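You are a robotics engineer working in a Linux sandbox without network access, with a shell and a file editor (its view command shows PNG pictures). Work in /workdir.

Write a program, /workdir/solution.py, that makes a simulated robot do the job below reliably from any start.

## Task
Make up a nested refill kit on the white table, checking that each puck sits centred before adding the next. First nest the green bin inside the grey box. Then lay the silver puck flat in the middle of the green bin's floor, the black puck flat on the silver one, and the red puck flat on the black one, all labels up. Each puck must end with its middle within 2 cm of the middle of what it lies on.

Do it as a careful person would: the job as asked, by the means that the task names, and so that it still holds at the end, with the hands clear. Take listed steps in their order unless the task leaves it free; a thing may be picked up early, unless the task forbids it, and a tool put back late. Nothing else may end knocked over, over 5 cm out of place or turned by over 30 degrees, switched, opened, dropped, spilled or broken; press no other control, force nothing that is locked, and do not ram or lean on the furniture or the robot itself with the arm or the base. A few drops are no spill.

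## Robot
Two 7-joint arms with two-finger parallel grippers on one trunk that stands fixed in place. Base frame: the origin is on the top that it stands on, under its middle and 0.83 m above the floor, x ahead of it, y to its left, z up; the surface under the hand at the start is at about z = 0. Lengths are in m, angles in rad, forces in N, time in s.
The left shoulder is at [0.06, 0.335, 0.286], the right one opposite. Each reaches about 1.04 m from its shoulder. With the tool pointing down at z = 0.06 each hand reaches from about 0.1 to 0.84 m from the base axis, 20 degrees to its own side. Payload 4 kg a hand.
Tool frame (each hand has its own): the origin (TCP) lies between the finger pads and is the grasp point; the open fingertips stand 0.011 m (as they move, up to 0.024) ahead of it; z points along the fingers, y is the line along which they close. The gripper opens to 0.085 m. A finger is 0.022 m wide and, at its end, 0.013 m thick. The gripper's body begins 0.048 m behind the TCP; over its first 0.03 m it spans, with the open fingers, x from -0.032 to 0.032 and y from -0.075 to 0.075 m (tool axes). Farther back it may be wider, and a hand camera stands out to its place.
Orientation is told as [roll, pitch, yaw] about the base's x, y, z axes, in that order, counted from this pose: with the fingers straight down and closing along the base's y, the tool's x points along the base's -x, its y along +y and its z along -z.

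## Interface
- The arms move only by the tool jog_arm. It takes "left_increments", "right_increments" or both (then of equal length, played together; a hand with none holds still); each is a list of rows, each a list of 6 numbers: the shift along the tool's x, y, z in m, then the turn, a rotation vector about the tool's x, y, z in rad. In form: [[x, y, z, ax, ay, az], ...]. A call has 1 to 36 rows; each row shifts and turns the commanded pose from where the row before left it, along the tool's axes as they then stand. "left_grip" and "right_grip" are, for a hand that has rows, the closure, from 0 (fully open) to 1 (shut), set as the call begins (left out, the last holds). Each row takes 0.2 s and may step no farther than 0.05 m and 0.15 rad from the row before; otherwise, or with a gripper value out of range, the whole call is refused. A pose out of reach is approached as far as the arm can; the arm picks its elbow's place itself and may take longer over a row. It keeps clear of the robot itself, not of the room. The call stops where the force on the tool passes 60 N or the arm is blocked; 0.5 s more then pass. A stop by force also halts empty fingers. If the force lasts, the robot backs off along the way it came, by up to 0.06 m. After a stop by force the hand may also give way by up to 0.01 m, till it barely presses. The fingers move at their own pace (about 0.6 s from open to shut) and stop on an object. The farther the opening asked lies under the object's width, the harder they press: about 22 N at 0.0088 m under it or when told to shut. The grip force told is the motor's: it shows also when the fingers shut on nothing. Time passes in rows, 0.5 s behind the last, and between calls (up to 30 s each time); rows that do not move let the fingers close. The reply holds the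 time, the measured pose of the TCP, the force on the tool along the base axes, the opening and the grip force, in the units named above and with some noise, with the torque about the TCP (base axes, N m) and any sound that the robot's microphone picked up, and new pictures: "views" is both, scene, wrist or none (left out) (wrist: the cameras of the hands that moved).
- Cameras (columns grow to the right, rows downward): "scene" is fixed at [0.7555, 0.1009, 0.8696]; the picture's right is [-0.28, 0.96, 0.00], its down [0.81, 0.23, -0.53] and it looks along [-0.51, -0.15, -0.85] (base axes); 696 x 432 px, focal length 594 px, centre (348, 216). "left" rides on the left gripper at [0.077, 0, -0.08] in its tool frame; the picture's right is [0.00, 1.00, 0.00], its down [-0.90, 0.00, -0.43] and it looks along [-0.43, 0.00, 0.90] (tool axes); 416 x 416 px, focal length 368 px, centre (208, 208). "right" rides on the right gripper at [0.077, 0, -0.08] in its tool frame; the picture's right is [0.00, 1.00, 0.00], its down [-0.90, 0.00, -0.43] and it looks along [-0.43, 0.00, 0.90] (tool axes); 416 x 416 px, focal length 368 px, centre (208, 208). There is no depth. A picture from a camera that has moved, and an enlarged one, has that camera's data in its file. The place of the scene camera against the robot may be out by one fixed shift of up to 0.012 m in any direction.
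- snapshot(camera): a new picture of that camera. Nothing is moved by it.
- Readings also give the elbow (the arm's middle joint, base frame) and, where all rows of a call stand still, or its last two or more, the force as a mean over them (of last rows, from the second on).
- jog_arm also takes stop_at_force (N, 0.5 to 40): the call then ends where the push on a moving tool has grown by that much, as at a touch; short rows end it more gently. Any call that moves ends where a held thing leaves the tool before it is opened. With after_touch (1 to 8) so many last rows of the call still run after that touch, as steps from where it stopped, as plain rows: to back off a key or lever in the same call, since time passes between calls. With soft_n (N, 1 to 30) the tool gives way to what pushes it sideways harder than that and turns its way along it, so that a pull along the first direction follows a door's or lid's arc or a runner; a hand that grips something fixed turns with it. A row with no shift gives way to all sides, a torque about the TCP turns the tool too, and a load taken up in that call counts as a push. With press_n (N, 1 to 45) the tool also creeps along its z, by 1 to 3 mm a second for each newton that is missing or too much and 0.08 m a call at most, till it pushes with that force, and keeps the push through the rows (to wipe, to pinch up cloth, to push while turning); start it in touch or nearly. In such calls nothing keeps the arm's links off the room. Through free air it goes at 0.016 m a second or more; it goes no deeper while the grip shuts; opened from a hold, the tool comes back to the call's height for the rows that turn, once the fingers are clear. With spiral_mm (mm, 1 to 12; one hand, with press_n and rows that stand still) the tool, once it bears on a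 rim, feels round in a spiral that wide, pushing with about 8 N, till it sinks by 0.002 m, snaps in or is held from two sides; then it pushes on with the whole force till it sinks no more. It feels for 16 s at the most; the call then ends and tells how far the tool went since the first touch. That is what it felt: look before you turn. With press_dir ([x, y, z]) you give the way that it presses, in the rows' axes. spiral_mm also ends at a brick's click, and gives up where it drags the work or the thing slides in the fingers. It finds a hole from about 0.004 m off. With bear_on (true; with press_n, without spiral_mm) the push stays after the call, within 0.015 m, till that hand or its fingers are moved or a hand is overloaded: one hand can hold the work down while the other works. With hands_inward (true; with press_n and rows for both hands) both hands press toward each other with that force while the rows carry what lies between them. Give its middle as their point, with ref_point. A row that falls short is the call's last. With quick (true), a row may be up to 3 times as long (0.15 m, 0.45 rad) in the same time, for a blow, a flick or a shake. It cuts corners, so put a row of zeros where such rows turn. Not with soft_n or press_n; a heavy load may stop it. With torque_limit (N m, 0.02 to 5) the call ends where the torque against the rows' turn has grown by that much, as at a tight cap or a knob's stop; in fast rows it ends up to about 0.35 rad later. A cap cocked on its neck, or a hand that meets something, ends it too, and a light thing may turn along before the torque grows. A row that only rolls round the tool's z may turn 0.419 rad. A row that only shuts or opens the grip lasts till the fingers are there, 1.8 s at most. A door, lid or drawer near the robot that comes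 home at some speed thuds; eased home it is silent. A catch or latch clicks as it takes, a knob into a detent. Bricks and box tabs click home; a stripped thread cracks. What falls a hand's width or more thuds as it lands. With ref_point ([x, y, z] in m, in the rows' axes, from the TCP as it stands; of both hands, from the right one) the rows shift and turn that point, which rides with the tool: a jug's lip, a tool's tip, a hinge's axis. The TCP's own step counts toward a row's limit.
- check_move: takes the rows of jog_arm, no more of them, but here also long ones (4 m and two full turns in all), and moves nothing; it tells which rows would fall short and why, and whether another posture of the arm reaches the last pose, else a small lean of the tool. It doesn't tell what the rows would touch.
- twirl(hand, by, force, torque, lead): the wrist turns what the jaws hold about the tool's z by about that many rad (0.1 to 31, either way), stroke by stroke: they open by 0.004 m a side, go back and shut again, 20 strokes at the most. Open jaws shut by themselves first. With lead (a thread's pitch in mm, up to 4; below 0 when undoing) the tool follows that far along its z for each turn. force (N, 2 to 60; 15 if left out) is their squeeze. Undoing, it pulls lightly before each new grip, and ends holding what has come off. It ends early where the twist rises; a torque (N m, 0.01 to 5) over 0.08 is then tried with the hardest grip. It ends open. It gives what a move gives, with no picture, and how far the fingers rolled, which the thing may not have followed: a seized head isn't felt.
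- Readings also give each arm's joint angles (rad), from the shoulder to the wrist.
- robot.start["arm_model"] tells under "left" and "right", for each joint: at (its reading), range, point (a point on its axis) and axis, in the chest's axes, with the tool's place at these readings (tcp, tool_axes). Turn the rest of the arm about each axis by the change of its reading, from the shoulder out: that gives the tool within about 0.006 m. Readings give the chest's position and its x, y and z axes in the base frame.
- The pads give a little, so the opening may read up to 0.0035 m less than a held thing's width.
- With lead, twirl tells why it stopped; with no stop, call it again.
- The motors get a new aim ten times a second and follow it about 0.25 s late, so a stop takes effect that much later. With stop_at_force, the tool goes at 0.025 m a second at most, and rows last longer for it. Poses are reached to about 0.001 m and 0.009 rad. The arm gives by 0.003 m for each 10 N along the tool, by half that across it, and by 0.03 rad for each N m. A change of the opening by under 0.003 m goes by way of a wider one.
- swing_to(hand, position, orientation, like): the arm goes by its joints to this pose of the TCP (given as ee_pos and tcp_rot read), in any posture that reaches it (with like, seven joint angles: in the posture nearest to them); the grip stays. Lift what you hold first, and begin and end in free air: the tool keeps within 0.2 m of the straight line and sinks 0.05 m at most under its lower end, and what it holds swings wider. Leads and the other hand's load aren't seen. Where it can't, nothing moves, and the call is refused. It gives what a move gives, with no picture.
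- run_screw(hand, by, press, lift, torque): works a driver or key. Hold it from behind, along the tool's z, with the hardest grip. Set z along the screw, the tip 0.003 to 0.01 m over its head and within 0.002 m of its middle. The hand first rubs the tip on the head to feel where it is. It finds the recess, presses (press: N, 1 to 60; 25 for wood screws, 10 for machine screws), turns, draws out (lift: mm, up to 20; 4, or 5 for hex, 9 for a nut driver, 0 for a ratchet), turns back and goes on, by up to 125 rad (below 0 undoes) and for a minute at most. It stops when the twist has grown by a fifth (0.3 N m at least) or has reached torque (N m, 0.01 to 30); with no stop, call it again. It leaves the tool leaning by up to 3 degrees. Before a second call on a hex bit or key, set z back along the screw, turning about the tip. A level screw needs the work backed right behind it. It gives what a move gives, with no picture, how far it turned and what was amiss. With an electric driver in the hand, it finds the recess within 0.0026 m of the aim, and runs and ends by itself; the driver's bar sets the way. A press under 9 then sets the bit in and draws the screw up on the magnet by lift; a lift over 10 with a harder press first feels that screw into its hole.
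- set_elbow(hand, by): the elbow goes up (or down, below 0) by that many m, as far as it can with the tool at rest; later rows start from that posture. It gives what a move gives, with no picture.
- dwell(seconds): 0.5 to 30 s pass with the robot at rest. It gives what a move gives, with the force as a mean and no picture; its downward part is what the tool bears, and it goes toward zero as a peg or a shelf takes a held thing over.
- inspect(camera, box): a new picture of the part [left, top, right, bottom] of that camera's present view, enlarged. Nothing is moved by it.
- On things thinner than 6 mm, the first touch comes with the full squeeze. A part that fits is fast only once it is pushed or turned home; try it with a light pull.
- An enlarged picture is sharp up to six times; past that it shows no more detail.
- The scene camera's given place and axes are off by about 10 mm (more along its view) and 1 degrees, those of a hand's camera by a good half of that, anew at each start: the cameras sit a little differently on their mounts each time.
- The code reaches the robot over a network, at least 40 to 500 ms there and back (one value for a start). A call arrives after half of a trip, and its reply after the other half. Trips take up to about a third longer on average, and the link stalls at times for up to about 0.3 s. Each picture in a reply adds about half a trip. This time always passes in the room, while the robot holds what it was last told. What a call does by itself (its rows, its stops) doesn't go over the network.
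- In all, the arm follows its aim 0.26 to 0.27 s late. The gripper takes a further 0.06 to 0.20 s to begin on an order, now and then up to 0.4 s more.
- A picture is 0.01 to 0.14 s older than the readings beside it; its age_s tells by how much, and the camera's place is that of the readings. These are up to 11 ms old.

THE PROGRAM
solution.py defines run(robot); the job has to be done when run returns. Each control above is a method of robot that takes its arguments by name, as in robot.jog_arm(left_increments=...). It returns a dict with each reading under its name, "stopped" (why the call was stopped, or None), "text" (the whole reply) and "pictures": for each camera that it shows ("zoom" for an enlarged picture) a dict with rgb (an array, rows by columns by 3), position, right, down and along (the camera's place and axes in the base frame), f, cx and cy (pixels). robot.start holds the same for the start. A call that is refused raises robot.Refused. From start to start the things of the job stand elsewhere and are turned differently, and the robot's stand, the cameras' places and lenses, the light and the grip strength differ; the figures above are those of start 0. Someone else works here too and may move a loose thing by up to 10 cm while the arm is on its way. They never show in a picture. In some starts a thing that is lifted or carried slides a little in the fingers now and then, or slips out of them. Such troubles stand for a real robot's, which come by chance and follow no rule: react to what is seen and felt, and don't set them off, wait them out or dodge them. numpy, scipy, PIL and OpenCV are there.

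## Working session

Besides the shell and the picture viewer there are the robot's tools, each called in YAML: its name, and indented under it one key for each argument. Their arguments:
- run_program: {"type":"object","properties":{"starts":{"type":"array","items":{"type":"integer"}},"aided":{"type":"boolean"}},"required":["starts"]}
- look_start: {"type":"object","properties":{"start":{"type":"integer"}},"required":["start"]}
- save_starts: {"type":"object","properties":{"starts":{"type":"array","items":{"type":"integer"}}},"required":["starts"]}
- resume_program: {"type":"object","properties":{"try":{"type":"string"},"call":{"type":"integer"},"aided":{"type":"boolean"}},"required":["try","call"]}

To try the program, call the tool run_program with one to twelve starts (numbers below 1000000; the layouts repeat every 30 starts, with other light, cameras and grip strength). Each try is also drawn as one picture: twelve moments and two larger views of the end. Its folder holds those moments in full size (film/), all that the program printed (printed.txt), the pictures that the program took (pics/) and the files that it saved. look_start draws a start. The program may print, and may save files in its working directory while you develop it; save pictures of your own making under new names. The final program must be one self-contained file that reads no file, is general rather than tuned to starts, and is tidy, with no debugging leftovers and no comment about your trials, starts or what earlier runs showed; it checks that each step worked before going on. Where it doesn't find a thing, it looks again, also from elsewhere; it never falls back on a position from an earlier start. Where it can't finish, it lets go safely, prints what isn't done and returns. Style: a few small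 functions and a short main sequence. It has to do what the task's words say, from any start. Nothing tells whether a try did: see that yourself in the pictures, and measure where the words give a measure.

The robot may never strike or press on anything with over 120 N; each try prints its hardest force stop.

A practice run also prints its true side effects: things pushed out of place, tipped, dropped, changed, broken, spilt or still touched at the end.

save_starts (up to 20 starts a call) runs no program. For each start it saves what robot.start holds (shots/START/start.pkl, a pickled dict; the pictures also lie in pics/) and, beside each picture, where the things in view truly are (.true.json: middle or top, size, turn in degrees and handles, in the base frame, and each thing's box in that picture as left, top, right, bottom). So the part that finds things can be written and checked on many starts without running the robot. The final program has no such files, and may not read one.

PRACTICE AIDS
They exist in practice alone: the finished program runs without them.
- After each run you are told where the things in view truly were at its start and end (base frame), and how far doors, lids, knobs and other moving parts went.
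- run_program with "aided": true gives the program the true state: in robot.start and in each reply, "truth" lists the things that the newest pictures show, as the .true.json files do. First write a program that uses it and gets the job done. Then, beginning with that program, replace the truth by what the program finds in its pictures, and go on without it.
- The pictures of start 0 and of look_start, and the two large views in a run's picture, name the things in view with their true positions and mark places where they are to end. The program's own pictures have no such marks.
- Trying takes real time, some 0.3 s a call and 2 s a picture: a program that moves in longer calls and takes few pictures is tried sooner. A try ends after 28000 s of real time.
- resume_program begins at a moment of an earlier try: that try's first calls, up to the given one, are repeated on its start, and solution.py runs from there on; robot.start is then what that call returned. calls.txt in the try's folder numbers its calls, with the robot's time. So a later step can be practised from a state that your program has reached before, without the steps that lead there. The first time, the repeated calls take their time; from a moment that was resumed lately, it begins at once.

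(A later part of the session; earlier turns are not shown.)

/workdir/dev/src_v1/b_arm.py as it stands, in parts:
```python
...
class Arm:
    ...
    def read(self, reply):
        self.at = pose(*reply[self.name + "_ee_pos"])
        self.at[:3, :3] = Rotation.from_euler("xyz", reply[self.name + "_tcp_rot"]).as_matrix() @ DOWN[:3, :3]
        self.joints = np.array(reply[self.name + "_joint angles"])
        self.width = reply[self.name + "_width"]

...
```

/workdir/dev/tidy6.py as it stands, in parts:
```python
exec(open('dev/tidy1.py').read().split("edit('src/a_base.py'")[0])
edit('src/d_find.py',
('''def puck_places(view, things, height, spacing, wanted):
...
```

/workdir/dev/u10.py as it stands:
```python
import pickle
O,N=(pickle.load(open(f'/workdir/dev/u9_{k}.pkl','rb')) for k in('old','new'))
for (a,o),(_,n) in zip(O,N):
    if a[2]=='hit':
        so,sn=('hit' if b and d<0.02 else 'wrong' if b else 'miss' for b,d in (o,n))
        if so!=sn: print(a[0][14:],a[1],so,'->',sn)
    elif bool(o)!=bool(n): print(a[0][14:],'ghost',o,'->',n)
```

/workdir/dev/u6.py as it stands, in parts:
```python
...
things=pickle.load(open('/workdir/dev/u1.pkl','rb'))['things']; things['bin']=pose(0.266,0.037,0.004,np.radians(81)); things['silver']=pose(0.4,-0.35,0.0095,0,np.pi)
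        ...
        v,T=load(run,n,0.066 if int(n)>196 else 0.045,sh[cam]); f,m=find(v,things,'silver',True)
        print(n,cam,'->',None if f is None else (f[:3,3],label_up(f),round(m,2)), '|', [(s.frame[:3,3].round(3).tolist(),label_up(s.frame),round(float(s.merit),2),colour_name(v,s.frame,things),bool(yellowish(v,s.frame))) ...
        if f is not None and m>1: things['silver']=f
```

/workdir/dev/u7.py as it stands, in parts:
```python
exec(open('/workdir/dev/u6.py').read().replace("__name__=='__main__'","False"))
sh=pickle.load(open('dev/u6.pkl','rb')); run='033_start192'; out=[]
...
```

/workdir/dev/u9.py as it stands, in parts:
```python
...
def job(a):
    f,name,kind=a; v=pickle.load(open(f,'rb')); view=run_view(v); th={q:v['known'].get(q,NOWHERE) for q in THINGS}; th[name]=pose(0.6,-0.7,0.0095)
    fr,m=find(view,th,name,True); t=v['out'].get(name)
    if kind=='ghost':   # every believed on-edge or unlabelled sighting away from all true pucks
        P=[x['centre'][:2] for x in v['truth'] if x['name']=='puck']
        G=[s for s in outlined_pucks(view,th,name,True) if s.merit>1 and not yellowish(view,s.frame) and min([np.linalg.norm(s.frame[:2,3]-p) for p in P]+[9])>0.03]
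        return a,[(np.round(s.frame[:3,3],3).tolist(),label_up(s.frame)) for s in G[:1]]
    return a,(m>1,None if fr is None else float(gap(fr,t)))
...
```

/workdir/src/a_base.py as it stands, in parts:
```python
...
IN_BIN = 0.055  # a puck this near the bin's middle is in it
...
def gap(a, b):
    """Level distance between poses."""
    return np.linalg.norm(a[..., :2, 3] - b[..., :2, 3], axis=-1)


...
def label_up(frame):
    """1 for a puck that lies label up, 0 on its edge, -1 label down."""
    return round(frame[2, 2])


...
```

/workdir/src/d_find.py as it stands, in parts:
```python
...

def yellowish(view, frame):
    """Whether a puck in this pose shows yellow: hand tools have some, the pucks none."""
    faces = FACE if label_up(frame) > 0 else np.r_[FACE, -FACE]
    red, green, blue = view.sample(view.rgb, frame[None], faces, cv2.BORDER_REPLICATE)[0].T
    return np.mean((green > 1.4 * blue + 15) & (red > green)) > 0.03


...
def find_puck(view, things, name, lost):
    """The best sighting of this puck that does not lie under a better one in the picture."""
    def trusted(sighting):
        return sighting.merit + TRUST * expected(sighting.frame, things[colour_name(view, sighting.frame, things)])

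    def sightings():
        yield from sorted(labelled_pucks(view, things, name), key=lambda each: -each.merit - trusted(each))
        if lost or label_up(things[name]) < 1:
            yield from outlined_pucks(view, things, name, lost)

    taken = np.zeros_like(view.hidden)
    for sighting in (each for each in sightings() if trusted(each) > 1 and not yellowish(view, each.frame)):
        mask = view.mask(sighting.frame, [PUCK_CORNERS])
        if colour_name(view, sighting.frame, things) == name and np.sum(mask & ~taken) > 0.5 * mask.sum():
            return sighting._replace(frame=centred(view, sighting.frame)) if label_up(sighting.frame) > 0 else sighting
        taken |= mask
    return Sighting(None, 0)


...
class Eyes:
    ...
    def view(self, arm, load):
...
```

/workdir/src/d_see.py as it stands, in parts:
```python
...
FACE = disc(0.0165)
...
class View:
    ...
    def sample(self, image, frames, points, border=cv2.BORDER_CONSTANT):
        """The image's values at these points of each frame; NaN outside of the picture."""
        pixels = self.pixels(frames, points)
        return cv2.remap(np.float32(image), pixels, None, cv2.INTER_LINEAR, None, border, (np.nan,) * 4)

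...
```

```bash
cd /workdir; export OMP_NUM_THREADS=1 OPENBLAS_NUM_THREADS=1; cp dev/src_v1/d_see.py dev/src_v1/d_find.py src/; python3 - <<'EOF'
def sub(p,pairs):
    s=open(p).read()
    for a,b in pairs:
        assert s.count(a)==1,(p,a); s=s.replace(a,b)
    open(p,'w').write(s)
sub('src/d_find.py',[
('''def yellowish(view, frame):
    """Whether a puck's face in this pose shows yellow: hand tools have some, the pucks none."""
    red, green, blue = view.sample(view.rgb, frame[None], FACE, cv2.BORDER_REPLICATE)[0].T
    return np.mean((green > 1.4 * blue + 15) & (red > green)) > 0.03
''','''def tool_like(view, frame, things):
    """Whether a puck in this pose on the table shows yellow: hand tools have some, the pucks none."""
    faces = [FACE] if label_up(frame) > 0 else [FACE, -FACE]
    red, green, blue = view.sample(view.rgb, frame[None], np.concatenate(faces), cv2.BORDER_REPLICATE)[0].T
    yellow = (green > 1.4 * blue + 15) & (red > green)
    return gap(frame, things["bin"]) > IN_BIN and yellow.sum() > 0.03 * len(FACE)
'''),
('not yellowish(view, each.frame)):','not tool_like(view, each.frame, things)):')])
for p in ('dev/u6.py','dev/u9.py'):
    s=open(p).read().replace('yellowish(v,s.frame)','tool_like(v,s.frame,things)').replace('yellowish(view,s.frame)','tool_like(view,s.frame,th)'); open(p,'w').write(s)
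EOF
python3 dev/u6.py 190,193,214,243 | cut -c1-90; rm dev/u9_new.pkl; python3 dev/u9.py /workdir/src dev/u9_new.pkl > dev/u9.txt; head -1 dev/u9.txt; python3 dev/u10.py
```

```text
{'right': array([-0.001, -0.003,  0.002]), 'left': array([ 0.005,  0.006, -0.005])}
190 right -> (array([ 0.445, -0.121,  0.019]), 0, 1.01) | [([0.214, -0.396, 0.01], 1, 1.01
193 right -> (array([ 0.444, -0.121,  0.019]), 0, np.float64(1.65)) | [([0.107, -0.063, 0.
214 right -> (array([ 0.444, -0.122,  0.019]), 0, np.float64(1.2)) | [([0.213, -0.396, 0.0
243 right -> None | [([0.107, -0.064, 0.01], 1, 1.01, 'black', False), ([0.107, -0.064, 0.
Still running in the background as job /tmp/bash_jobs.1000/6380e58119b2 (pid 4538).
```

```bash
cd /workdir; cat /tmp/bash_jobs.1000/6380e58119b2/stdout | tail -20; cat /tmp/bash_jobs.1000/6380e58119b2/stderr | tail; python3 dev/u10.py; diff dev/src_v1/d_find.py src/d_find.py; cat build.sh
```

```text
{'right': array([-0.001, -0.003,  0.002]), 'left': array([ 0.005,  0.006, -0.005])}
190 right -> (array([ 0.445, -0.121,  0.019]), 0, 1.01) | [([0.214, -0.396, 0.01], 1, 1.01
193 right -> (array([ 0.444, -0.121,  0.019]), 0, np.float64(1.65)) | [([0.107, -0.063, 0.
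214 right -> (array([ 0.444, -0.122,  0.019]), 0, np.float64(1.2)) | [([0.213, -0.396, 0.0
243 right -> None | [([0.107, -0.064, 0.01], 1, 1.01, 'black', False), ([0.107, -0.064, 0.
hits 60 wrong 3 of 100
98,101c98,103
< def yellowish(view, frame):
<     """Whether a puck's face in this pose shows yellow: hand tools have some, the pucks none."""
<     red, green, blue = view.sample(view.rgb, frame[None], FACE, cv2.BORDER_REPLICATE)[0].T
<     return np.mean((green > 1.4 * blue + 15) & (red > green)) > 0.03
---
> def tool_like(view, frame, things):
>     """Whether a puck in this pose on the table shows yellow: hand tools have some, the pucks none."""
>     faces = [FACE] if label_up(frame) > 0 else [FACE, -FACE]
>     red, green, blue = view.sample(view.rgb, frame[None], np.concatenate(faces), cv2.BORDER_REPLICATE)[0].T
>     yellow = (green > 1.4 * blue + 15) & (red > green)
>     return gap(frame, things["bin"]) > IN_BIN and yellow.sum() > 0.03 * len(FACE)
233c235
<     for sighting in (each for each in sightings() if trusted(each) > 1 and not yellowish(view, each.frame)):
---
>     for sighting in (each for each in sightings() if trusted(each) > 1 and not tool_like(view, each.frame, things)):
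#!/bin/bash
cd /workdir; cat src/a_base.py src/b_arm.py src/c_clear.py src/d_see.py src/d_find.py src/e_job.py "$@" > solution.py; python3 -m pyflakes solution.py 2>/dev/null; python3 -c "import ast;ast.parse(open('solution.py').read())"; wc solution.py
```

```bash
cd /workdir; cp dev/src_v1/d_find.py src/d_find.py; ./build.sh; awk 'length>120' solution.py | wc -l; cat src/a_base.py src/b_arm.py
```

```text
 1415  8288 66649 solution.py
0
"""Nest the green bin in the grey box, then stack the silver, black and red pucks in the bin.

Poses are 4x4 matrices in the base frame; most functions take whole arrays of them.
"""
from collections import Counter, namedtuple
from itertools import dropwhile, product

import cv2
import numpy as np
from scipy import ndimage, special
from scipy.spatial import ConvexHull
from scipy.spatial.transform import Rotation

PUCKS = ("silver", "black", "red")
BASES = {"bin": "box", "silver": "bin", "black": "silver", "red": "black"}  # what goes on what, in this order
THINGS = ("binder", "box", *BASES)  # the tall blue binder is only to be kept clear of
PUCK_R, PUCK_H = 0.019, 0.019
BOX_FLOOR, BIN_FLOOR, BIN_H = 0.004, 0.003, 0.072
IN_BIN = 0.055  # a puck this near the bin's middle is in it
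STACK_SHIFT = 0.009  # toward the bin's low front, so that the knuckles clear its back wall
OPEN = 0.085
TURNS = np.radians(np.arange(0, 360, 12))
LEANS = np.arange(-32, 33, 8)
MAP_STEP = 0.005
HIGH = 0.40  # above everything on the table
LOW = 0.07  # the last look is taken from this far above a grasp
FALL_COST = 3  # for each m of height while carrying, since a thing may slip
TOUCH, RUB = 4, 2.5  # N
CLEAR_MOVE = 0.01  # more than a sighting from a poor place is off
MOST_STEPS = 80
PATIENCE = 6  # how often the same trouble may come
DOWN = np.diag([-1.0, 1, -1, 1])  # the tool's axes at orientation [0, 0, 0]

# The TCP's height when passing, how far the thing may sag in the fingers, and the grip's widths before, on and off it.
Handling = namedtuple("Handling", "hover sag openings held release")
HANDLING = {"bin": Handling(0.18, 0.03, (0.04,), (0.0005, 0.02), 0.024)}
HANDLING.update(dict.fromkeys(PUCKS, Handling(0.15, 0.012, (0.066, 0.052, 0.046), (0.015, 0.044), 0.045)))


class Trouble(Exception):
    """A step did not work out."""


# ---------------------------------------------------------------- geometry

def pose(x=0.0, y=0.0, z=0.0, yaw=0.0, pitch=0.0):
    x, y, z, yaw, pitch = np.broadcast_arrays(x, y, z, yaw, pitch)
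    out = np.tile(np.eye(4), x.shape + (1, 1))
    turn = Rotation.from_euler("ZY", np.stack([yaw.ravel(), pitch.ravel()], -1))
    out[..., :3, :3] = turn.as_matrix().reshape(x.shape + (3, 3))
    out[..., :3, 3] = np.stack([x, y, z], -1)
    return out


NOWHERE = pose(9, 9, -1)


def grid(*ranges):
    """Poses for all combinations of x, y, z, yaw and pitch."""
    return pose(*np.meshgrid(*ranges, indexing="ij")).reshape(-1, 4, 4)


def block(xs, ys, zs):
    """Points for all combinations of x, y and z."""
    return np.array(list(product(xs, ys, zs)))


def place(frames, points):
    """Points given in these frames, in the base frame."""
    return points @ np.swapaxes(frames[..., :3, :3], -1, -2) + frames[..., None, :3, 3]


def raised(frames, by):
    return pose(z=by) @ frames


def step(a, b):
    """Shift and rotation vector from pose a to pose b, in a's axes."""
    change = np.linalg.inv(a) @ b
    return np.r_[change[:3, 3], Rotation.from_matrix(change[:3, :3]).as_rotvec()]


def gap(a, b):
    """Level distance between poses."""
    return np.linalg.norm(a[..., :2, 3] - b[..., :2, 3], axis=-1)


def unlike(a, b):
    """A distance between poses that counts their turn too."""
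    change = (a - b)[..., :3, :]
    return np.linalg.norm(change[..., 3], axis=-1) + 0.04 * np.linalg.norm(change[..., :3], axis=(-1, -2))


def heading(frame):
    return np.arctan2(frame[1, 0], frame[0, 0])


def label_up(frame):
    """1 for a puck that lies label up, 0 on its edge, -1 label down."""
    return round(frame[2, 2])


def line(a, b, stride=0.03, turn=0.13):
    """Poses along the straight way from a to b, without a itself."""
    whole = step(a, b)
    count = int(max(np.linalg.norm(whole[:3]) / stride, np.linalg.norm(whole[3:]) / turn)) + 1
    parts = np.arange(1, count + 1)[:, None] / count * whole
    out = np.tile(np.eye(4), (count, 1, 1))
    out[:, :3, :3], out[:, :3, 3] = Rotation.from_rotvec(parts[:, 3:]).as_matrix(), parts[:, :3]
    return a @ out


# ---------------------------------------------------------------- arms

class Arm:
    """One arm: its kinematics, its newest readings and the pose that it was last told."""

    def __init__(self, robot, name):
        model, chest = robot.start["arm_model"][name], np.array(robot.start["chest position"])
        self.robot, self.name, self.side = robot, name, 1 if name == "left" else -1
        self.zero, self.limits = np.array(model["at"]), np.array(model["range"])
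        self.points, self.axes = model["point"] + chest, np.array(model["axis"])
        self.axes /= np.linalg.norm(self.axes, axis=1, keepdims=True)
        self.twists = np.zeros((7, 4, 4))
        self.twists[:, :3, :3] = np.cross(np.eye(3), self.axes[:, None])
        self.twists[:, :3, 3] = np.cross(self.points, self.axes)
        self.tool = pose(*(model["tcp"] + chest))
        self.tool[:3, :3] = np.transpose(model["tool_axes"])
        self.base = pose(*self.points[0, :2])
        self.bearings, self.rest = ((-1.9, 1.9), 1.0) if name == "left" else ((-0.5, 1.9), -0.2)
        self.read(robot.start)
        self.aim = self.at

    def read(self, reply):
        self.at = pose(*reply[self.name + "_ee_pos"])
        self.at[:3, :3] = Rotation.from_euler("xyz", reply[self.name + "_tcp_rot"]).as_matrix() @ DOWN[:3, :3]
        self.joints = np.array(reply[self.name + "_joint angles"])
        self.width = reply[self.name + "_width"]

    def forward(self, joints):
        """Tool poses, and the point and axis of each joint, for rows of joint angles."""
        frames, points, axes = np.tile(np.eye(4), (len(joints), 1, 1)), [], []
        for twist, point, axis, angle in zip(self.twists, self.points, self.axes, (joints - self.zero).T):
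            points.append(frames[:, :3, :3] @ point + frames[:, :3, 3])
            axes.append(frames[:, :3, :3] @ axis)
            angle = angle[:, None, None]
            frames = frames @ (np.eye(4) + np.sin(angle) * twist + (1 - np.cos(angle)) * (twist @ twist))
        return frames @ self.tool, np.stack(points, 1), np.stack(axes, 1)

    def inverse(self, tools):
        """Elbow-up joint angles for tool poses, and their room to the limits (below 0: out of reach)."""
        wrist = tools[:, :3, 3] - 0.31 * tools[:, :3, 2] - self.points[0]
        joints = np.tile([0, 0.4, 0, 1.7, 0, 1.0, 0], (len(tools), 1))
        joints[:, 0] = np.arctan2(wrist[:, 1], wrist[:, 0]) * np.sign(self.axes[0, 2])
        for count in range(20):
            now, points, axes = self.forward(joints)
            turn = Rotation.from_matrix(tools[:, :3, :3] @ now[:, :3, :3].transpose(0, 2, 1)).as_rotvec()
            error = np.c_[tools[:, :3, 3] - now[:, :3, 3], turn]
            if count == 0:
                joints[:, 6] = np.sum(turn * axes[:, 6], 1)
                continue
            rates = np.concatenate([np.cross(axes, now[:, None, :3, 3] - points), axes], 2)
            rates[:, 2] = 0
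            damped = rates.transpose(0, 2, 1) @ rates + 1e-4 * np.eye(6)
            change = (rates @ np.linalg.solve(damped, error[..., None]))[..., 0]
            joints += change / np.maximum(1, np.abs(change).max(1, keepdims=True) / 0.4)
        joints = (joints + np.pi) % (2 * np.pi) - np.pi
        spare = np.array([[0.3, 0.1, 0, 0.3, 1.4, 0.1, 0.2], [0.3, 0.1, 0, 0.07, 1.4, 0.1, 0.2]])
        room = np.minimum(joints - self.limits[:, 0] - spare[0], self.limits[:, 1] - spare[1] - joints).min(1)
        return joints, np.where(np.abs(error).max(1) < 1e-3, room, -1)

    def jog(self, path, width=None, touch=None):
        """Follow a path of poses; with touch, up to a push of so many N. Tells whether that push came."""
        options = {} if width is None else {self.name + "_grip": float(1 - width / OPEN)}
        if touch:
            options["stop_at_force"] = touch
        for first in range(0, len(path), 36):
            part = np.concatenate([self.aim[None], path[first:first + 36]])
            rows = [step(a, b).tolist() for a, b in zip(part, part[1:])]
            reply = self.robot.jog_arm(**{self.name + "_increments": rows}, **options)
            self.read(reply)
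            self.aim = part[-1]
            miss = np.abs(step(self.at, self.aim))
            if reply["stopped"] or miss[:3].max() > 0.008 or miss[3:].max() > 0.04:
                self.aim = self.at
                if touch and "as much as was asked" in (reply["stopped"] or ""):
                    return True
                raise Trouble(reply["stopped"] or f"the {self.name} hand fell short")
        return False

    def move(self, goal, touch=None, stride=0.03):
        return self.jog(line(self.aim, goal, stride), touch=touch)

    def rub(self, shift, force):
        """Go slowly by this level shift while pressing down."""
        axes = self.aim[:3, :3]
        rows = [[0.0] * 6] * 6 + [[*(np.r_[shift, 0] @ axes / 30).tolist(), 0, 0, 0]] * 30
        down = (-axes[2]).tolist()
        self.read(self.robot.jog_arm(**{self.name + "_increments": rows}, press_n=force, press_dir=down))
        self.aim = self.at

    def grip(self, width):
        try:
            self.jog(self.aim[None], width)
        except Trouble:  # the news of a slip can cut the first call short
            self.jog(self.aim[None], width)

    def lift_elbow(self):
        if abs(self.joints[2]) > 0.5:
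            self.read(self.robot.set_elbow(hand=self.name, by=0.2))

    def swing(self, goal):
        """Go by the joints into the elbow-up posture at this pose."""
        angles = Rotation.from_matrix((goal @ DOWN)[:3, :3]).as_euler("xyz")
        try:
            reply = self.robot.swing_to(hand=self.name, position=goal[:3, 3].tolist(), orientation=angles.tolist(),
                                        like=self.inverse(goal[None])[0][0].tolist())
        except self.robot.Refused as refusal:
            raise Trouble(str(refusal)) from refusal
        self.read(reply)
        self.aim = self.at if reply["stopped"] else goal
        if reply["stopped"]:
            raise Trouble(reply["stopped"])
```

```bash
cd /workdir; cat src/c_clear.py src/d_see.py
```

```text
# ---------------------------------------------------------------- clearance

Solid = namedtuple("Solid", "frame half radius")  # a box with these half sizes, grown round its z by the radius

WALLS = {  # middle and half sizes, in the thing's own frame
    "box": [((s * 0.0665, 0, 0.03), (0.0035, 0.1, 0.03)) for s in (-1, 1)]
    + [((0, s * 0.0965, 0.03), (0.07, 0.0035, 0.03)) for s in (-1, 1)],
    "bin": [((-0.002, s * 0.0498, 0.036), (0.058, 0.0015, 0.036)) for s in (-1, 1)]
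    + [((0.054, 0, 0.036), (0.0013, 0.05, 0.035)), ((0.059, 0, 0.063), (0.0063, 0.05, 0.008)),
       ((-0.058, 0, 0.018), (0.007, 0.05, 0.018))],
    "binder": [((0, 0, 0.165), (0.155, 0.051, 0.165))],
}


def rod(a, b, radius):
    a, along = np.array(a), np.subtract(b, a)
    frame = pose(*(a + along / 2), np.arctan2(along[1], along[0]), np.arctan2(np.hypot(*along[:2]), along[2]))
    return Solid(frame, (0, 0, np.linalg.norm(along) / 2), radius)


MAST = [rod((0, 0, 0), (0, 0, 0.09), 0.054), rod((0, 0, 0.1), (-0.2, 0, 1.0), 0.026),
        Solid(pose(-0.022, 0, 0.1), (0.094, 0.025, 0.022), 0.005)]


def solids_of(name, frame):
    if name in PUCKS:
        return [Solid(frame, (0, 0, PUCK_H / 2), PUCK_R)]
    return [Solid(frame @ pose(*middle), half, 0) for middle, half in WALLS[name]]


def tip_reach(width):
    """How far the fingertips stand ahead of the TCP at this opening."""
    return np.sqrt(0.0575 ** 2 - (width / 2 - 0.0057) ** 2) - 0.0333


def hand_balls(width):
    """Balls (x, y, z, radius in the tool frame) that cover the fingers, the hand and its cameras."""
    finger = [(0.0065, 0.004), (0.0065, 0.012), (0.0075, 0.022), (0.008, 0.032),
              (0.016, 0.041), (0.023, 0.042), (0.029, 0.042)]
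    balls = [(x, s * (width / 2 + out), tip_reach(width) - up, 0.0065)
             for s in (-1, 1) for out, up in finger for x in ((-0.005, 0.005) if up < 0.03 else (-0.008, 0.008))]
    balls += [(0, s * y, z, r) for s in (-1, 1)
              for y, z, r in ((0.062, -0.064, 0.014), (0.06, -0.085, 0.016), (0.035, -0.07, 0.022))]
    balls += [(0, 0, z, 0.046) for z in np.linspace(-0.105, -0.31, 6)]
    balls += [(-0.042, 0, -0.092, 0.022), (0.077, 0, -0.097, 0.022)]
    balls += [(0.06, s * 0.025, -0.15, 0.03) for s in (1, -1)]
    return np.array(balls)


def load_balls(name, grasp):
    """Balls that cover a thing held with this grasp (the tool's pose in the thing's frame)."""
    points, radius = np.zeros((1, 3)), PUCK_R
    if name == "bin":
        points, radius = block(np.linspace(-0.055, 0.055, 5), np.linspace(-0.04, 0.04, 4), (0.012, 0.06)), 0.012
    return np.c_[place(np.linalg.inv(grasp), points), np.full(len(points), radius)]


def distance(solid, points):
    """How far points lie outside the solid."""
    local = (points - solid.frame[:3, 3]) @ solid.frame[:3, :3]
    x, y, z = np.moveaxis(np.maximum(np.abs(local) - solid.half, 0), -1, 0)
    return np.hypot(np.maximum(np.hypot(x, y) - solid.radius, 0), z)


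def clearances(arm, joints, balls, solids):
    """For each row of joint angles, the room between the arm and each solid, its own foot and the table."""
    tools, points, _ = arm.forward(joints)
    share, elbow = np.linspace(0, 1, 6)[:, None], points[:, None, 3]
    links = [elbow + share * part * (points[:, None, end] - elbow) for end, part in ((5, 0.9), (1, 0.5))]
    hand = place(tools, balls[:, :3])
    centres, radii = np.concatenate([hand, *links], 1), np.r_[balls[:, 3], np.full(12, 0.05)]
    rooms = [distance(solid, centres) - radii for solid in solids]
    rooms.append(distance(rod(arm.base[:3, 3], arm.points[1], 0.062), hand) - balls[:, 3])
    rooms.append((hand[..., 2] - balls[:, 3] - 0.005)[:, balls[:, 2] < -0.05])
    return np.stack([room.min(1) for room in rooms], 1)


def column_cost(arm, tools, width, solids, top):
    """Joint angles at these tool poses, and the cost of going straight down to each from the height top."""
    shape, tools = tools.shape[:-2], tools.reshape(-1, 4, 4)
    joints, cost = np.zeros((len(tools), 7)), np.zeros(len(tools))
    between_fingers = [(0, s * 0.3 * width, 0, 0.009) for s in (-1, 1)]
    balls = np.r_[hand_balls(width), between_fingers]
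    for share in (0, 1, 0.12, 0.25, 0.4, 0.6):
        alive = np.flatnonzero(np.isfinite(cost))
        if len(alive):
            angles, spare = arm.inverse(raised(tools[alive], share * np.maximum(top - tools[alive, 2, 3], 0)))
            if share == 0:
                joints[alive] = angles
            rooms = np.c_[clearances(arm, angles, balls, solids), 0.08 * spare + 0.005 * np.sign(spare)]
            good = (rooms.min(1) > 0) & (np.abs(angles - joints[alive]).max(1) < 1.5)
            cost[alive] = np.where(good, np.maximum(cost[alive], np.exp(-rooms / 0.008).sum(1)), np.inf)
    return joints.reshape(shape + (7,)), cost.reshape(shape)


def route(arm, start, goal, balls, solids, height_cost):
    """A clear path between tool poses: straight up, across by the joints, straight down. None if there is none."""
    best, best_cost, share = None, np.inf, 0.5 - 0.5 * np.cos(np.linspace(0, np.pi, 25))[:, None]
    for height in (0.15, 0.21, 0.3, HIGH, HIGH + 0.07):
        ends = np.array([raised(end, max(0, height - end[2, 3])) for end in (start, goal)])
        (first, last), spare = arm.inverse(ends)
        for lead in (1, 0.4, 2.5) if spare.min() > -0.06 else ():
            joints = first + share ** np.r_[lead, np.ones(5), lead] * (last - first)
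            rooms = clearances(arm, joints, balls, solids)
            cost = np.exp(-rooms / 0.025).sum(1).max() + height_cost * height + 0.1 * (lead != 1)
            if cost < best_cost and np.all(rooms > np.minimum(rooms[0] - 0.001, 0)):
                best, best_cost = np.array([start, *arm.forward(joints)[0][:-1], ends[1], goal]), cost
    return best


def detour(arm, start, goal, *terms):
    """A clear path that first draws the hand halfway back to the open space ahead of its shoulder, or None."""
    back = route(arm, start, pose(*(pose(0.35) @ arm.base - start)[:2, 3] / 2) @ start, *terms)
    onward = None if back is None else route(arm, back[-2], goal, *terms)
    return None if onward is None else np.concatenate([back[:-2], onward])


def paced(corners):
    """Poses along a path through these corners, as far apart as a row may step, and closer at its ends."""
    fine = np.concatenate([corners[:1], *(line(a, b, 0.003, 0.01) for a, b in zip(corners, corners[1:]))])
    steps = np.array([step(a, b) for a, b in zip(fine, fine[1:])])
    done = np.cumsum(np.max(np.linalg.norm(steps.reshape(-1, 2, 3), axis=2) / (0.044, 0.132), 1))
    marks = np.linspace(0, done[-1], int(done[-1]) + 2)
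    marks = np.r_[marks[1] / 3, marks[1:-1], marks[-1] - marks[1] / 3, marks[-1]]
    return fine[1:][np.searchsorted(done, marks)]


# ---------------------------------------------------------------- shapes

def ring(radius, z, count=20):
    angles = 2 * np.pi * np.arange(count) / count
    return np.c_[radius * np.cos(angles), radius * np.sin(angles), np.full(count, z)]


def disc(radius):
    """Points on a puck's labelled face, up to this far from its middle."""
    points = block(*[np.linspace(-0.015, 0.015, 13)] * 2, [PUCK_H / 2])
    return points[np.hypot(points[:, 0], points[:, 1]) < radius]


def rounded(x, y, z):
    return np.r_[block((-x, x), (0.005 - y, y - 0.005), [z]), block((0.005 - x, x - 0.005), (-y, y), [z])]


def bin_parts():
    """The corners of the bin's body, its two side walls and its back lip."""
    side = ((-0.052, 0), (0.0554, 0), (0.0554, BIN_H), (-0.065, 0.036), (-0.051, BIN_H))
    spans = ((side[:4], (-0.051, 0.051)), (side, (0.048, 0.051)), (side, (-0.048, -0.051)))
    parts = [np.array([(x, y, z) for x, z in profile for y in ys]) for profile, ys in spans]
    return parts + [block((0.055, 0.065), (-0.047, 0.047), (0.057, 0.0705))]


def finger_parts(width):
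    """Convex parts that cover the fingers with some margin."""
    tip, half = tip_reach(width), width / 2
    sizes = ((0.0125, half - 0.0015, half + 0.009, -0.001, 0.04), (0.01, half, half + 0.016, 0.008, 0.04),
             (0.014, half, half + 0.04, 0.038, 0.06), (0.02, 0, half + 0.01, 0.055, 0.06))
    return [block((-x, x), (s * inner, s * outer), (tip - front, tip - back))
            for s in (-1, 1) for x, inner, outer, front, back in sizes]


Edges = namedtuple("Edges", "points tangents faces lengths")


def edges_of(corners, spacing=0.02):
    """Short pieces of a convex part's edges, each with the two faces that meet in it."""
    hull, pieces = ConvexHull(corners), []
    for face, corner in product(range(len(hull.simplices)), range(3)):
        faces = hull.equations[[face, hull.neighbors[face, corner]], :3]
        if face < hull.neighbors[face, corner] and faces[0] @ faces[1] < 0.999:
            a, b = hull.points[np.delete(hull.simplices[face], corner)]
            length, tangent = np.linalg.norm(b - a), np.cross(*faces)
            count = int(length / spacing) + 1
            pieces += [(a + (b - a) * (i + 0.5) / count, tangent / np.linalg.norm(tangent), faces, length / count)
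                       for i in range(count)]
    return Edges(*(np.array(column, np.float32) for column in zip(*pieces)))


def pad_edges(width):
    """The edges of the finger pads near their tips."""
    tip = tip_reach(width) - 0.0015
    pads = [block((-0.011, 0.011), (s * width / 2, s * (width / 2 + 0.0075)), (tip - 0.037, tip)) for s in (-1, 1)]
    edges = Edges(*map(np.concatenate, zip(*(edges_of(pad, 0.005) for pad in pads))))
    return Edges(*(column[edges.points[:, 2] > tip - 0.02] for column in edges))


BIN_PARTS = bin_parts()
BINDER_PARTS = [block((-0.1425, 0.1425), (-0.039, 0.039), (0, 0.318))]
PUCK_CORNERS = np.r_[ring(PUCK_R, PUCK_H / 2), ring(PUCK_R, -PUCK_H / 2)]
PUCK_EDGES = edges_of(PUCK_CORNERS)
BOX_EDGES = edges_of(np.r_[rounded(0.065, 0.0955, 0), rounded(0.07, 0.1, 0.06)])
FACE = disc(0.0165)


# ---------------------------------------------------------------- pictures

def table_points(spacing):
    return np.stack(np.meshgrid(np.arange(-0.1, 0.76, spacing), np.arange(-0.75, 1.1, spacing), 0), -1)[:, :, 0]


class View:
    """A picture, white-balanced, and its camera."""

    def __init__(self, picture):
        rgb = cv2.GaussianBlur(picture["rgb"].astype(np.float32), (0, 0), 0.7)
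        pale = rgb[rgb.min(2) > np.maximum(0.7 * rgb.max(2), 90)]
        white = np.median(pale, 0) if len(pale) > 5000 else np.ones(3, np.float32)
        self.rgb = rgb * white.mean() / white
        self.colour, self.shade = np.log(self.rgb + 25), np.log(self.rgb.mean(2) + 25)
        self.table_shade = np.percentile(self.shade, 80)
        self.frame = pose(*picture["position"])
        self.frame[:3, :3] = np.transpose([picture[axis] for axis in ("right", "down", "along")])
        self.focus, self.centre = np.float32(picture["f"]), np.float32([picture["cx"], picture["cy"]]) - 0.5
        self.scale = self.focus / max(self.frame[2, 3] - 0.02, 0.1)  # pixels per m on the table
        self.paper = cv2.GaussianBlur(self.rgb.min(2), (0, 0), np.sqrt(max((0.0014 * self.scale) ** 2 - 1, 0.01)))
        self.hidden = np.zeros(self.shade.shape, bool)

    def pixels(self, frames, points):
        seen = place(np.float32(np.linalg.inv(self.frame) @ frames), np.float32(points))
        return self.centre + self.focus * seen[..., :2] / np.maximum(seen[..., 2:], 0.005)

    def sample(self, image, frames, points, border=cv2.BORDER_CONSTANT):
        """The image's values at these points of each frame; NaN outside of the picture."""
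        pixels = self.pixels(frames, points)
        return cv2.remap(np.float32(image), pixels, None, cv2.INTER_LINEAR, None, border, (np.nan,) * 4)

    def silhouettes(self, frames, parts, margin=0):
        """For each frame, a mask of the pixels that these convex parts cover."""
        for corners in zip(*(np.int32(16 * (self.pixels(frames, part) + margin)) for part in parts)):
            mask = np.zeros(np.add(self.shade.shape, 2 * margin), np.uint8)
            for part in corners:
                cv2.fillConvexPoly(mask, cv2.convexHull(part), 1, shift=4)
            yield mask

    def mask(self, frame, parts, margin=0):
        return next(self.silhouettes(frame[None], parts, margin)) > 0

    def square(self, size):
        """A kernel that is about this wide on the table."""
        return np.ones((int(size * self.scale),) * 2)

    def tint(self, channel, least):
        """From 0 to 1, how clearly each pixel is red, green or blue."""
        own, rest = self.rgb[..., channel], np.delete(self.rgb, channel, 2).max(2)
        return np.clip(((own - rest) / (own + 20) - least) / 0.1, 0, 1)

    def cluttered(self):
        """The pixels that show something else than the bare table."""
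        sharp = cv2.morphologyEx(self.colour, cv2.MORPH_GRADIENT, np.ones((3, 3))).max(2) > 0.15
        return sharp | (np.ptp(self.colour, axis=2) > 0.3) | (self.shade < max(self.table_shade - 0.8, 4.5))

    def places(self, z, spacing, wanted):
        """Poses at this height over the table that show where the mask is set."""
        points = table_points(spacing)
        return pose(*points[self.sample(wanted, pose(z=z)[None], points) > 0][:, :2].T, z)


# ---------------------------------------------------------------- fitting

def slides(size):
    return grid((0, -size, size), (0, -size, size), 0, 0, 0)


def shifts(size):
    return grid(*[(0, -size, size)] * 3, 0, 0)


def swivels(size):
    return np.concatenate([pose(pivot, yaw=[-14 * size, 14 * size]) @ pose(-pivot) for pivot in (-0.14, 0, 0.14)])


def level_moves(size):
    return np.concatenate([slides(size), swivels(size)])


def edge_moves(size):
    """Level moves in the frame of a puck that stands on its edge."""
    moves = np.concatenate([slides(size), pose(yaw=[-60 * size, 60 * size])])
    return pose(pitch=-np.pi / 2) @ moves @ pose(pitch=np.pi / 2)


def climb(score, frames, size, moves, finest=0.0003):
    """Improve each of the poses by ever smaller moves. Gives the poses, the best first, and their scores."""
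    frames, values = frames.copy(), np.zeros(len(frames))
    while size > finest:
        moving = np.arange(len(frames))
        for _ in range(8):
            if len(moving):
                tried = frames[moving, None] @ moves(size)
                scores = score(tried.reshape(-1, 4, 4), size).reshape(len(moving), -1)
                frames[moving], values[moving] = tried[np.arange(len(moving)), scores.argmax(1)], scores.max(1)
                moving = moving[scores.argmax(1) > 0]
        size /= 2
    return frames[np.argsort(-values)], -np.sort(-values)


def in_parts(function, frames):
    """The function's values for any number of poses."""
    parts = (frames[first:first + 1000] for first in range(0, len(frames), 1000))
    return np.concatenate([np.zeros(0), *map(function, parts)])


def peaks(function, frames, count, apart):
    """The poses with the highest values above 0 that do not lie close together."""
    chosen, values = [], np.nan_to_num(in_parts(function, frames))
    while len(chosen) < count and values.max(initial=0) > 0:
        chosen.append(frames[values.argmax()])
        values = np.where(unlike(frames, chosen[-1]) < apart, 0, values)
    return np.reshape(chosen, (-1, 4, 4))


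def darker(across):
    """Rules for an edge. They are given the image at so many steps outward of it."""
    return 1.3 * np.tanh(np.maximum(across(1) - across(-1), 0) / 0.3) - 0.3


def different(across):
    return 1.5 * np.tanh(np.abs(across(1) - across(-1)).max(-1) / 0.1) - 0.5


def crisp(across):
    inner, middle, outer = np.abs(np.diff([across(steps) for steps in (-3.5, -1.2, 1.2, 3.5)], axis=0)).max(-1)
    return np.tanh((middle - np.maximum(inner, outer)) / 0.06)


def bare_outside(across):
    return 1 - np.maximum(across(2), across(3))


def match(view, image, edges, rule, frames, reach):
    """For each pose of a part: the length of its outline that the image bears out, that is in view, and in all."""
    rays = edges.points - np.float32(np.linalg.inv(frames) @ view.frame[:, 3])[:, None, :3]
    front = [np.sum(rays * edges.faces[:, face], -1) < 0 for face in (0, 1)]
    side = np.float32(front[1]) - front[0]
    if rule in (different, crisp):  # sharp edges count also where they are not part of the outline
        side += front[0] & front[1] & (np.sum(edges.faces[:, 0] * edges.faces[:, 1], 1) < 0.5)
    across = np.cross(edges.tangents, rays)
    span, depth = np.linalg.norm(across, axis=-1), np.linalg.norm(rays, axis=-1)
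    outward = across * (side * np.maximum(reach, 1.2 * depth / view.focus) / (span + 1e-9))[..., None]
    agreement = rule(lambda steps: view.sample(image, frames, edges.points + steps * outward))
    lengths = np.abs(side) * edges.lengths * span / depth
    return np.nansum(lengths * agreement, 1), np.sum(lengths * np.isfinite(agreement), 1), lengths.sum(1)


def edge_share(view, edges, frames, reach, rule=different, image=None):
    """The share of a part's edges for which the rule holds, by default that they show as a change of colour."""
    found, _, whole = match(view, view.colour if image is None else image, edges, rule, frames, reach)
    return found / whole


def camera_shift(sightings):
    """How far a hand's camera sits off its told place, along the tool's axes, by where its pictures show the pads."""
    def score(frames, reach=0.0015):
        return np.mean([edge_share(view, pads, tool @ frames, reach) for view, tool, pads in sightings], 0)

    seeds = peaks(score, grid(*[np.linspace(-0.021, 0.021, 15)] * 3, 0, 0), 20, 0.001)
    frames, values = climb(score, seeds, 0.0016, shifts)
    return -frames[0, :3, 3] if values.max(initial=0) > 0.6 else np.zeros(3)
```

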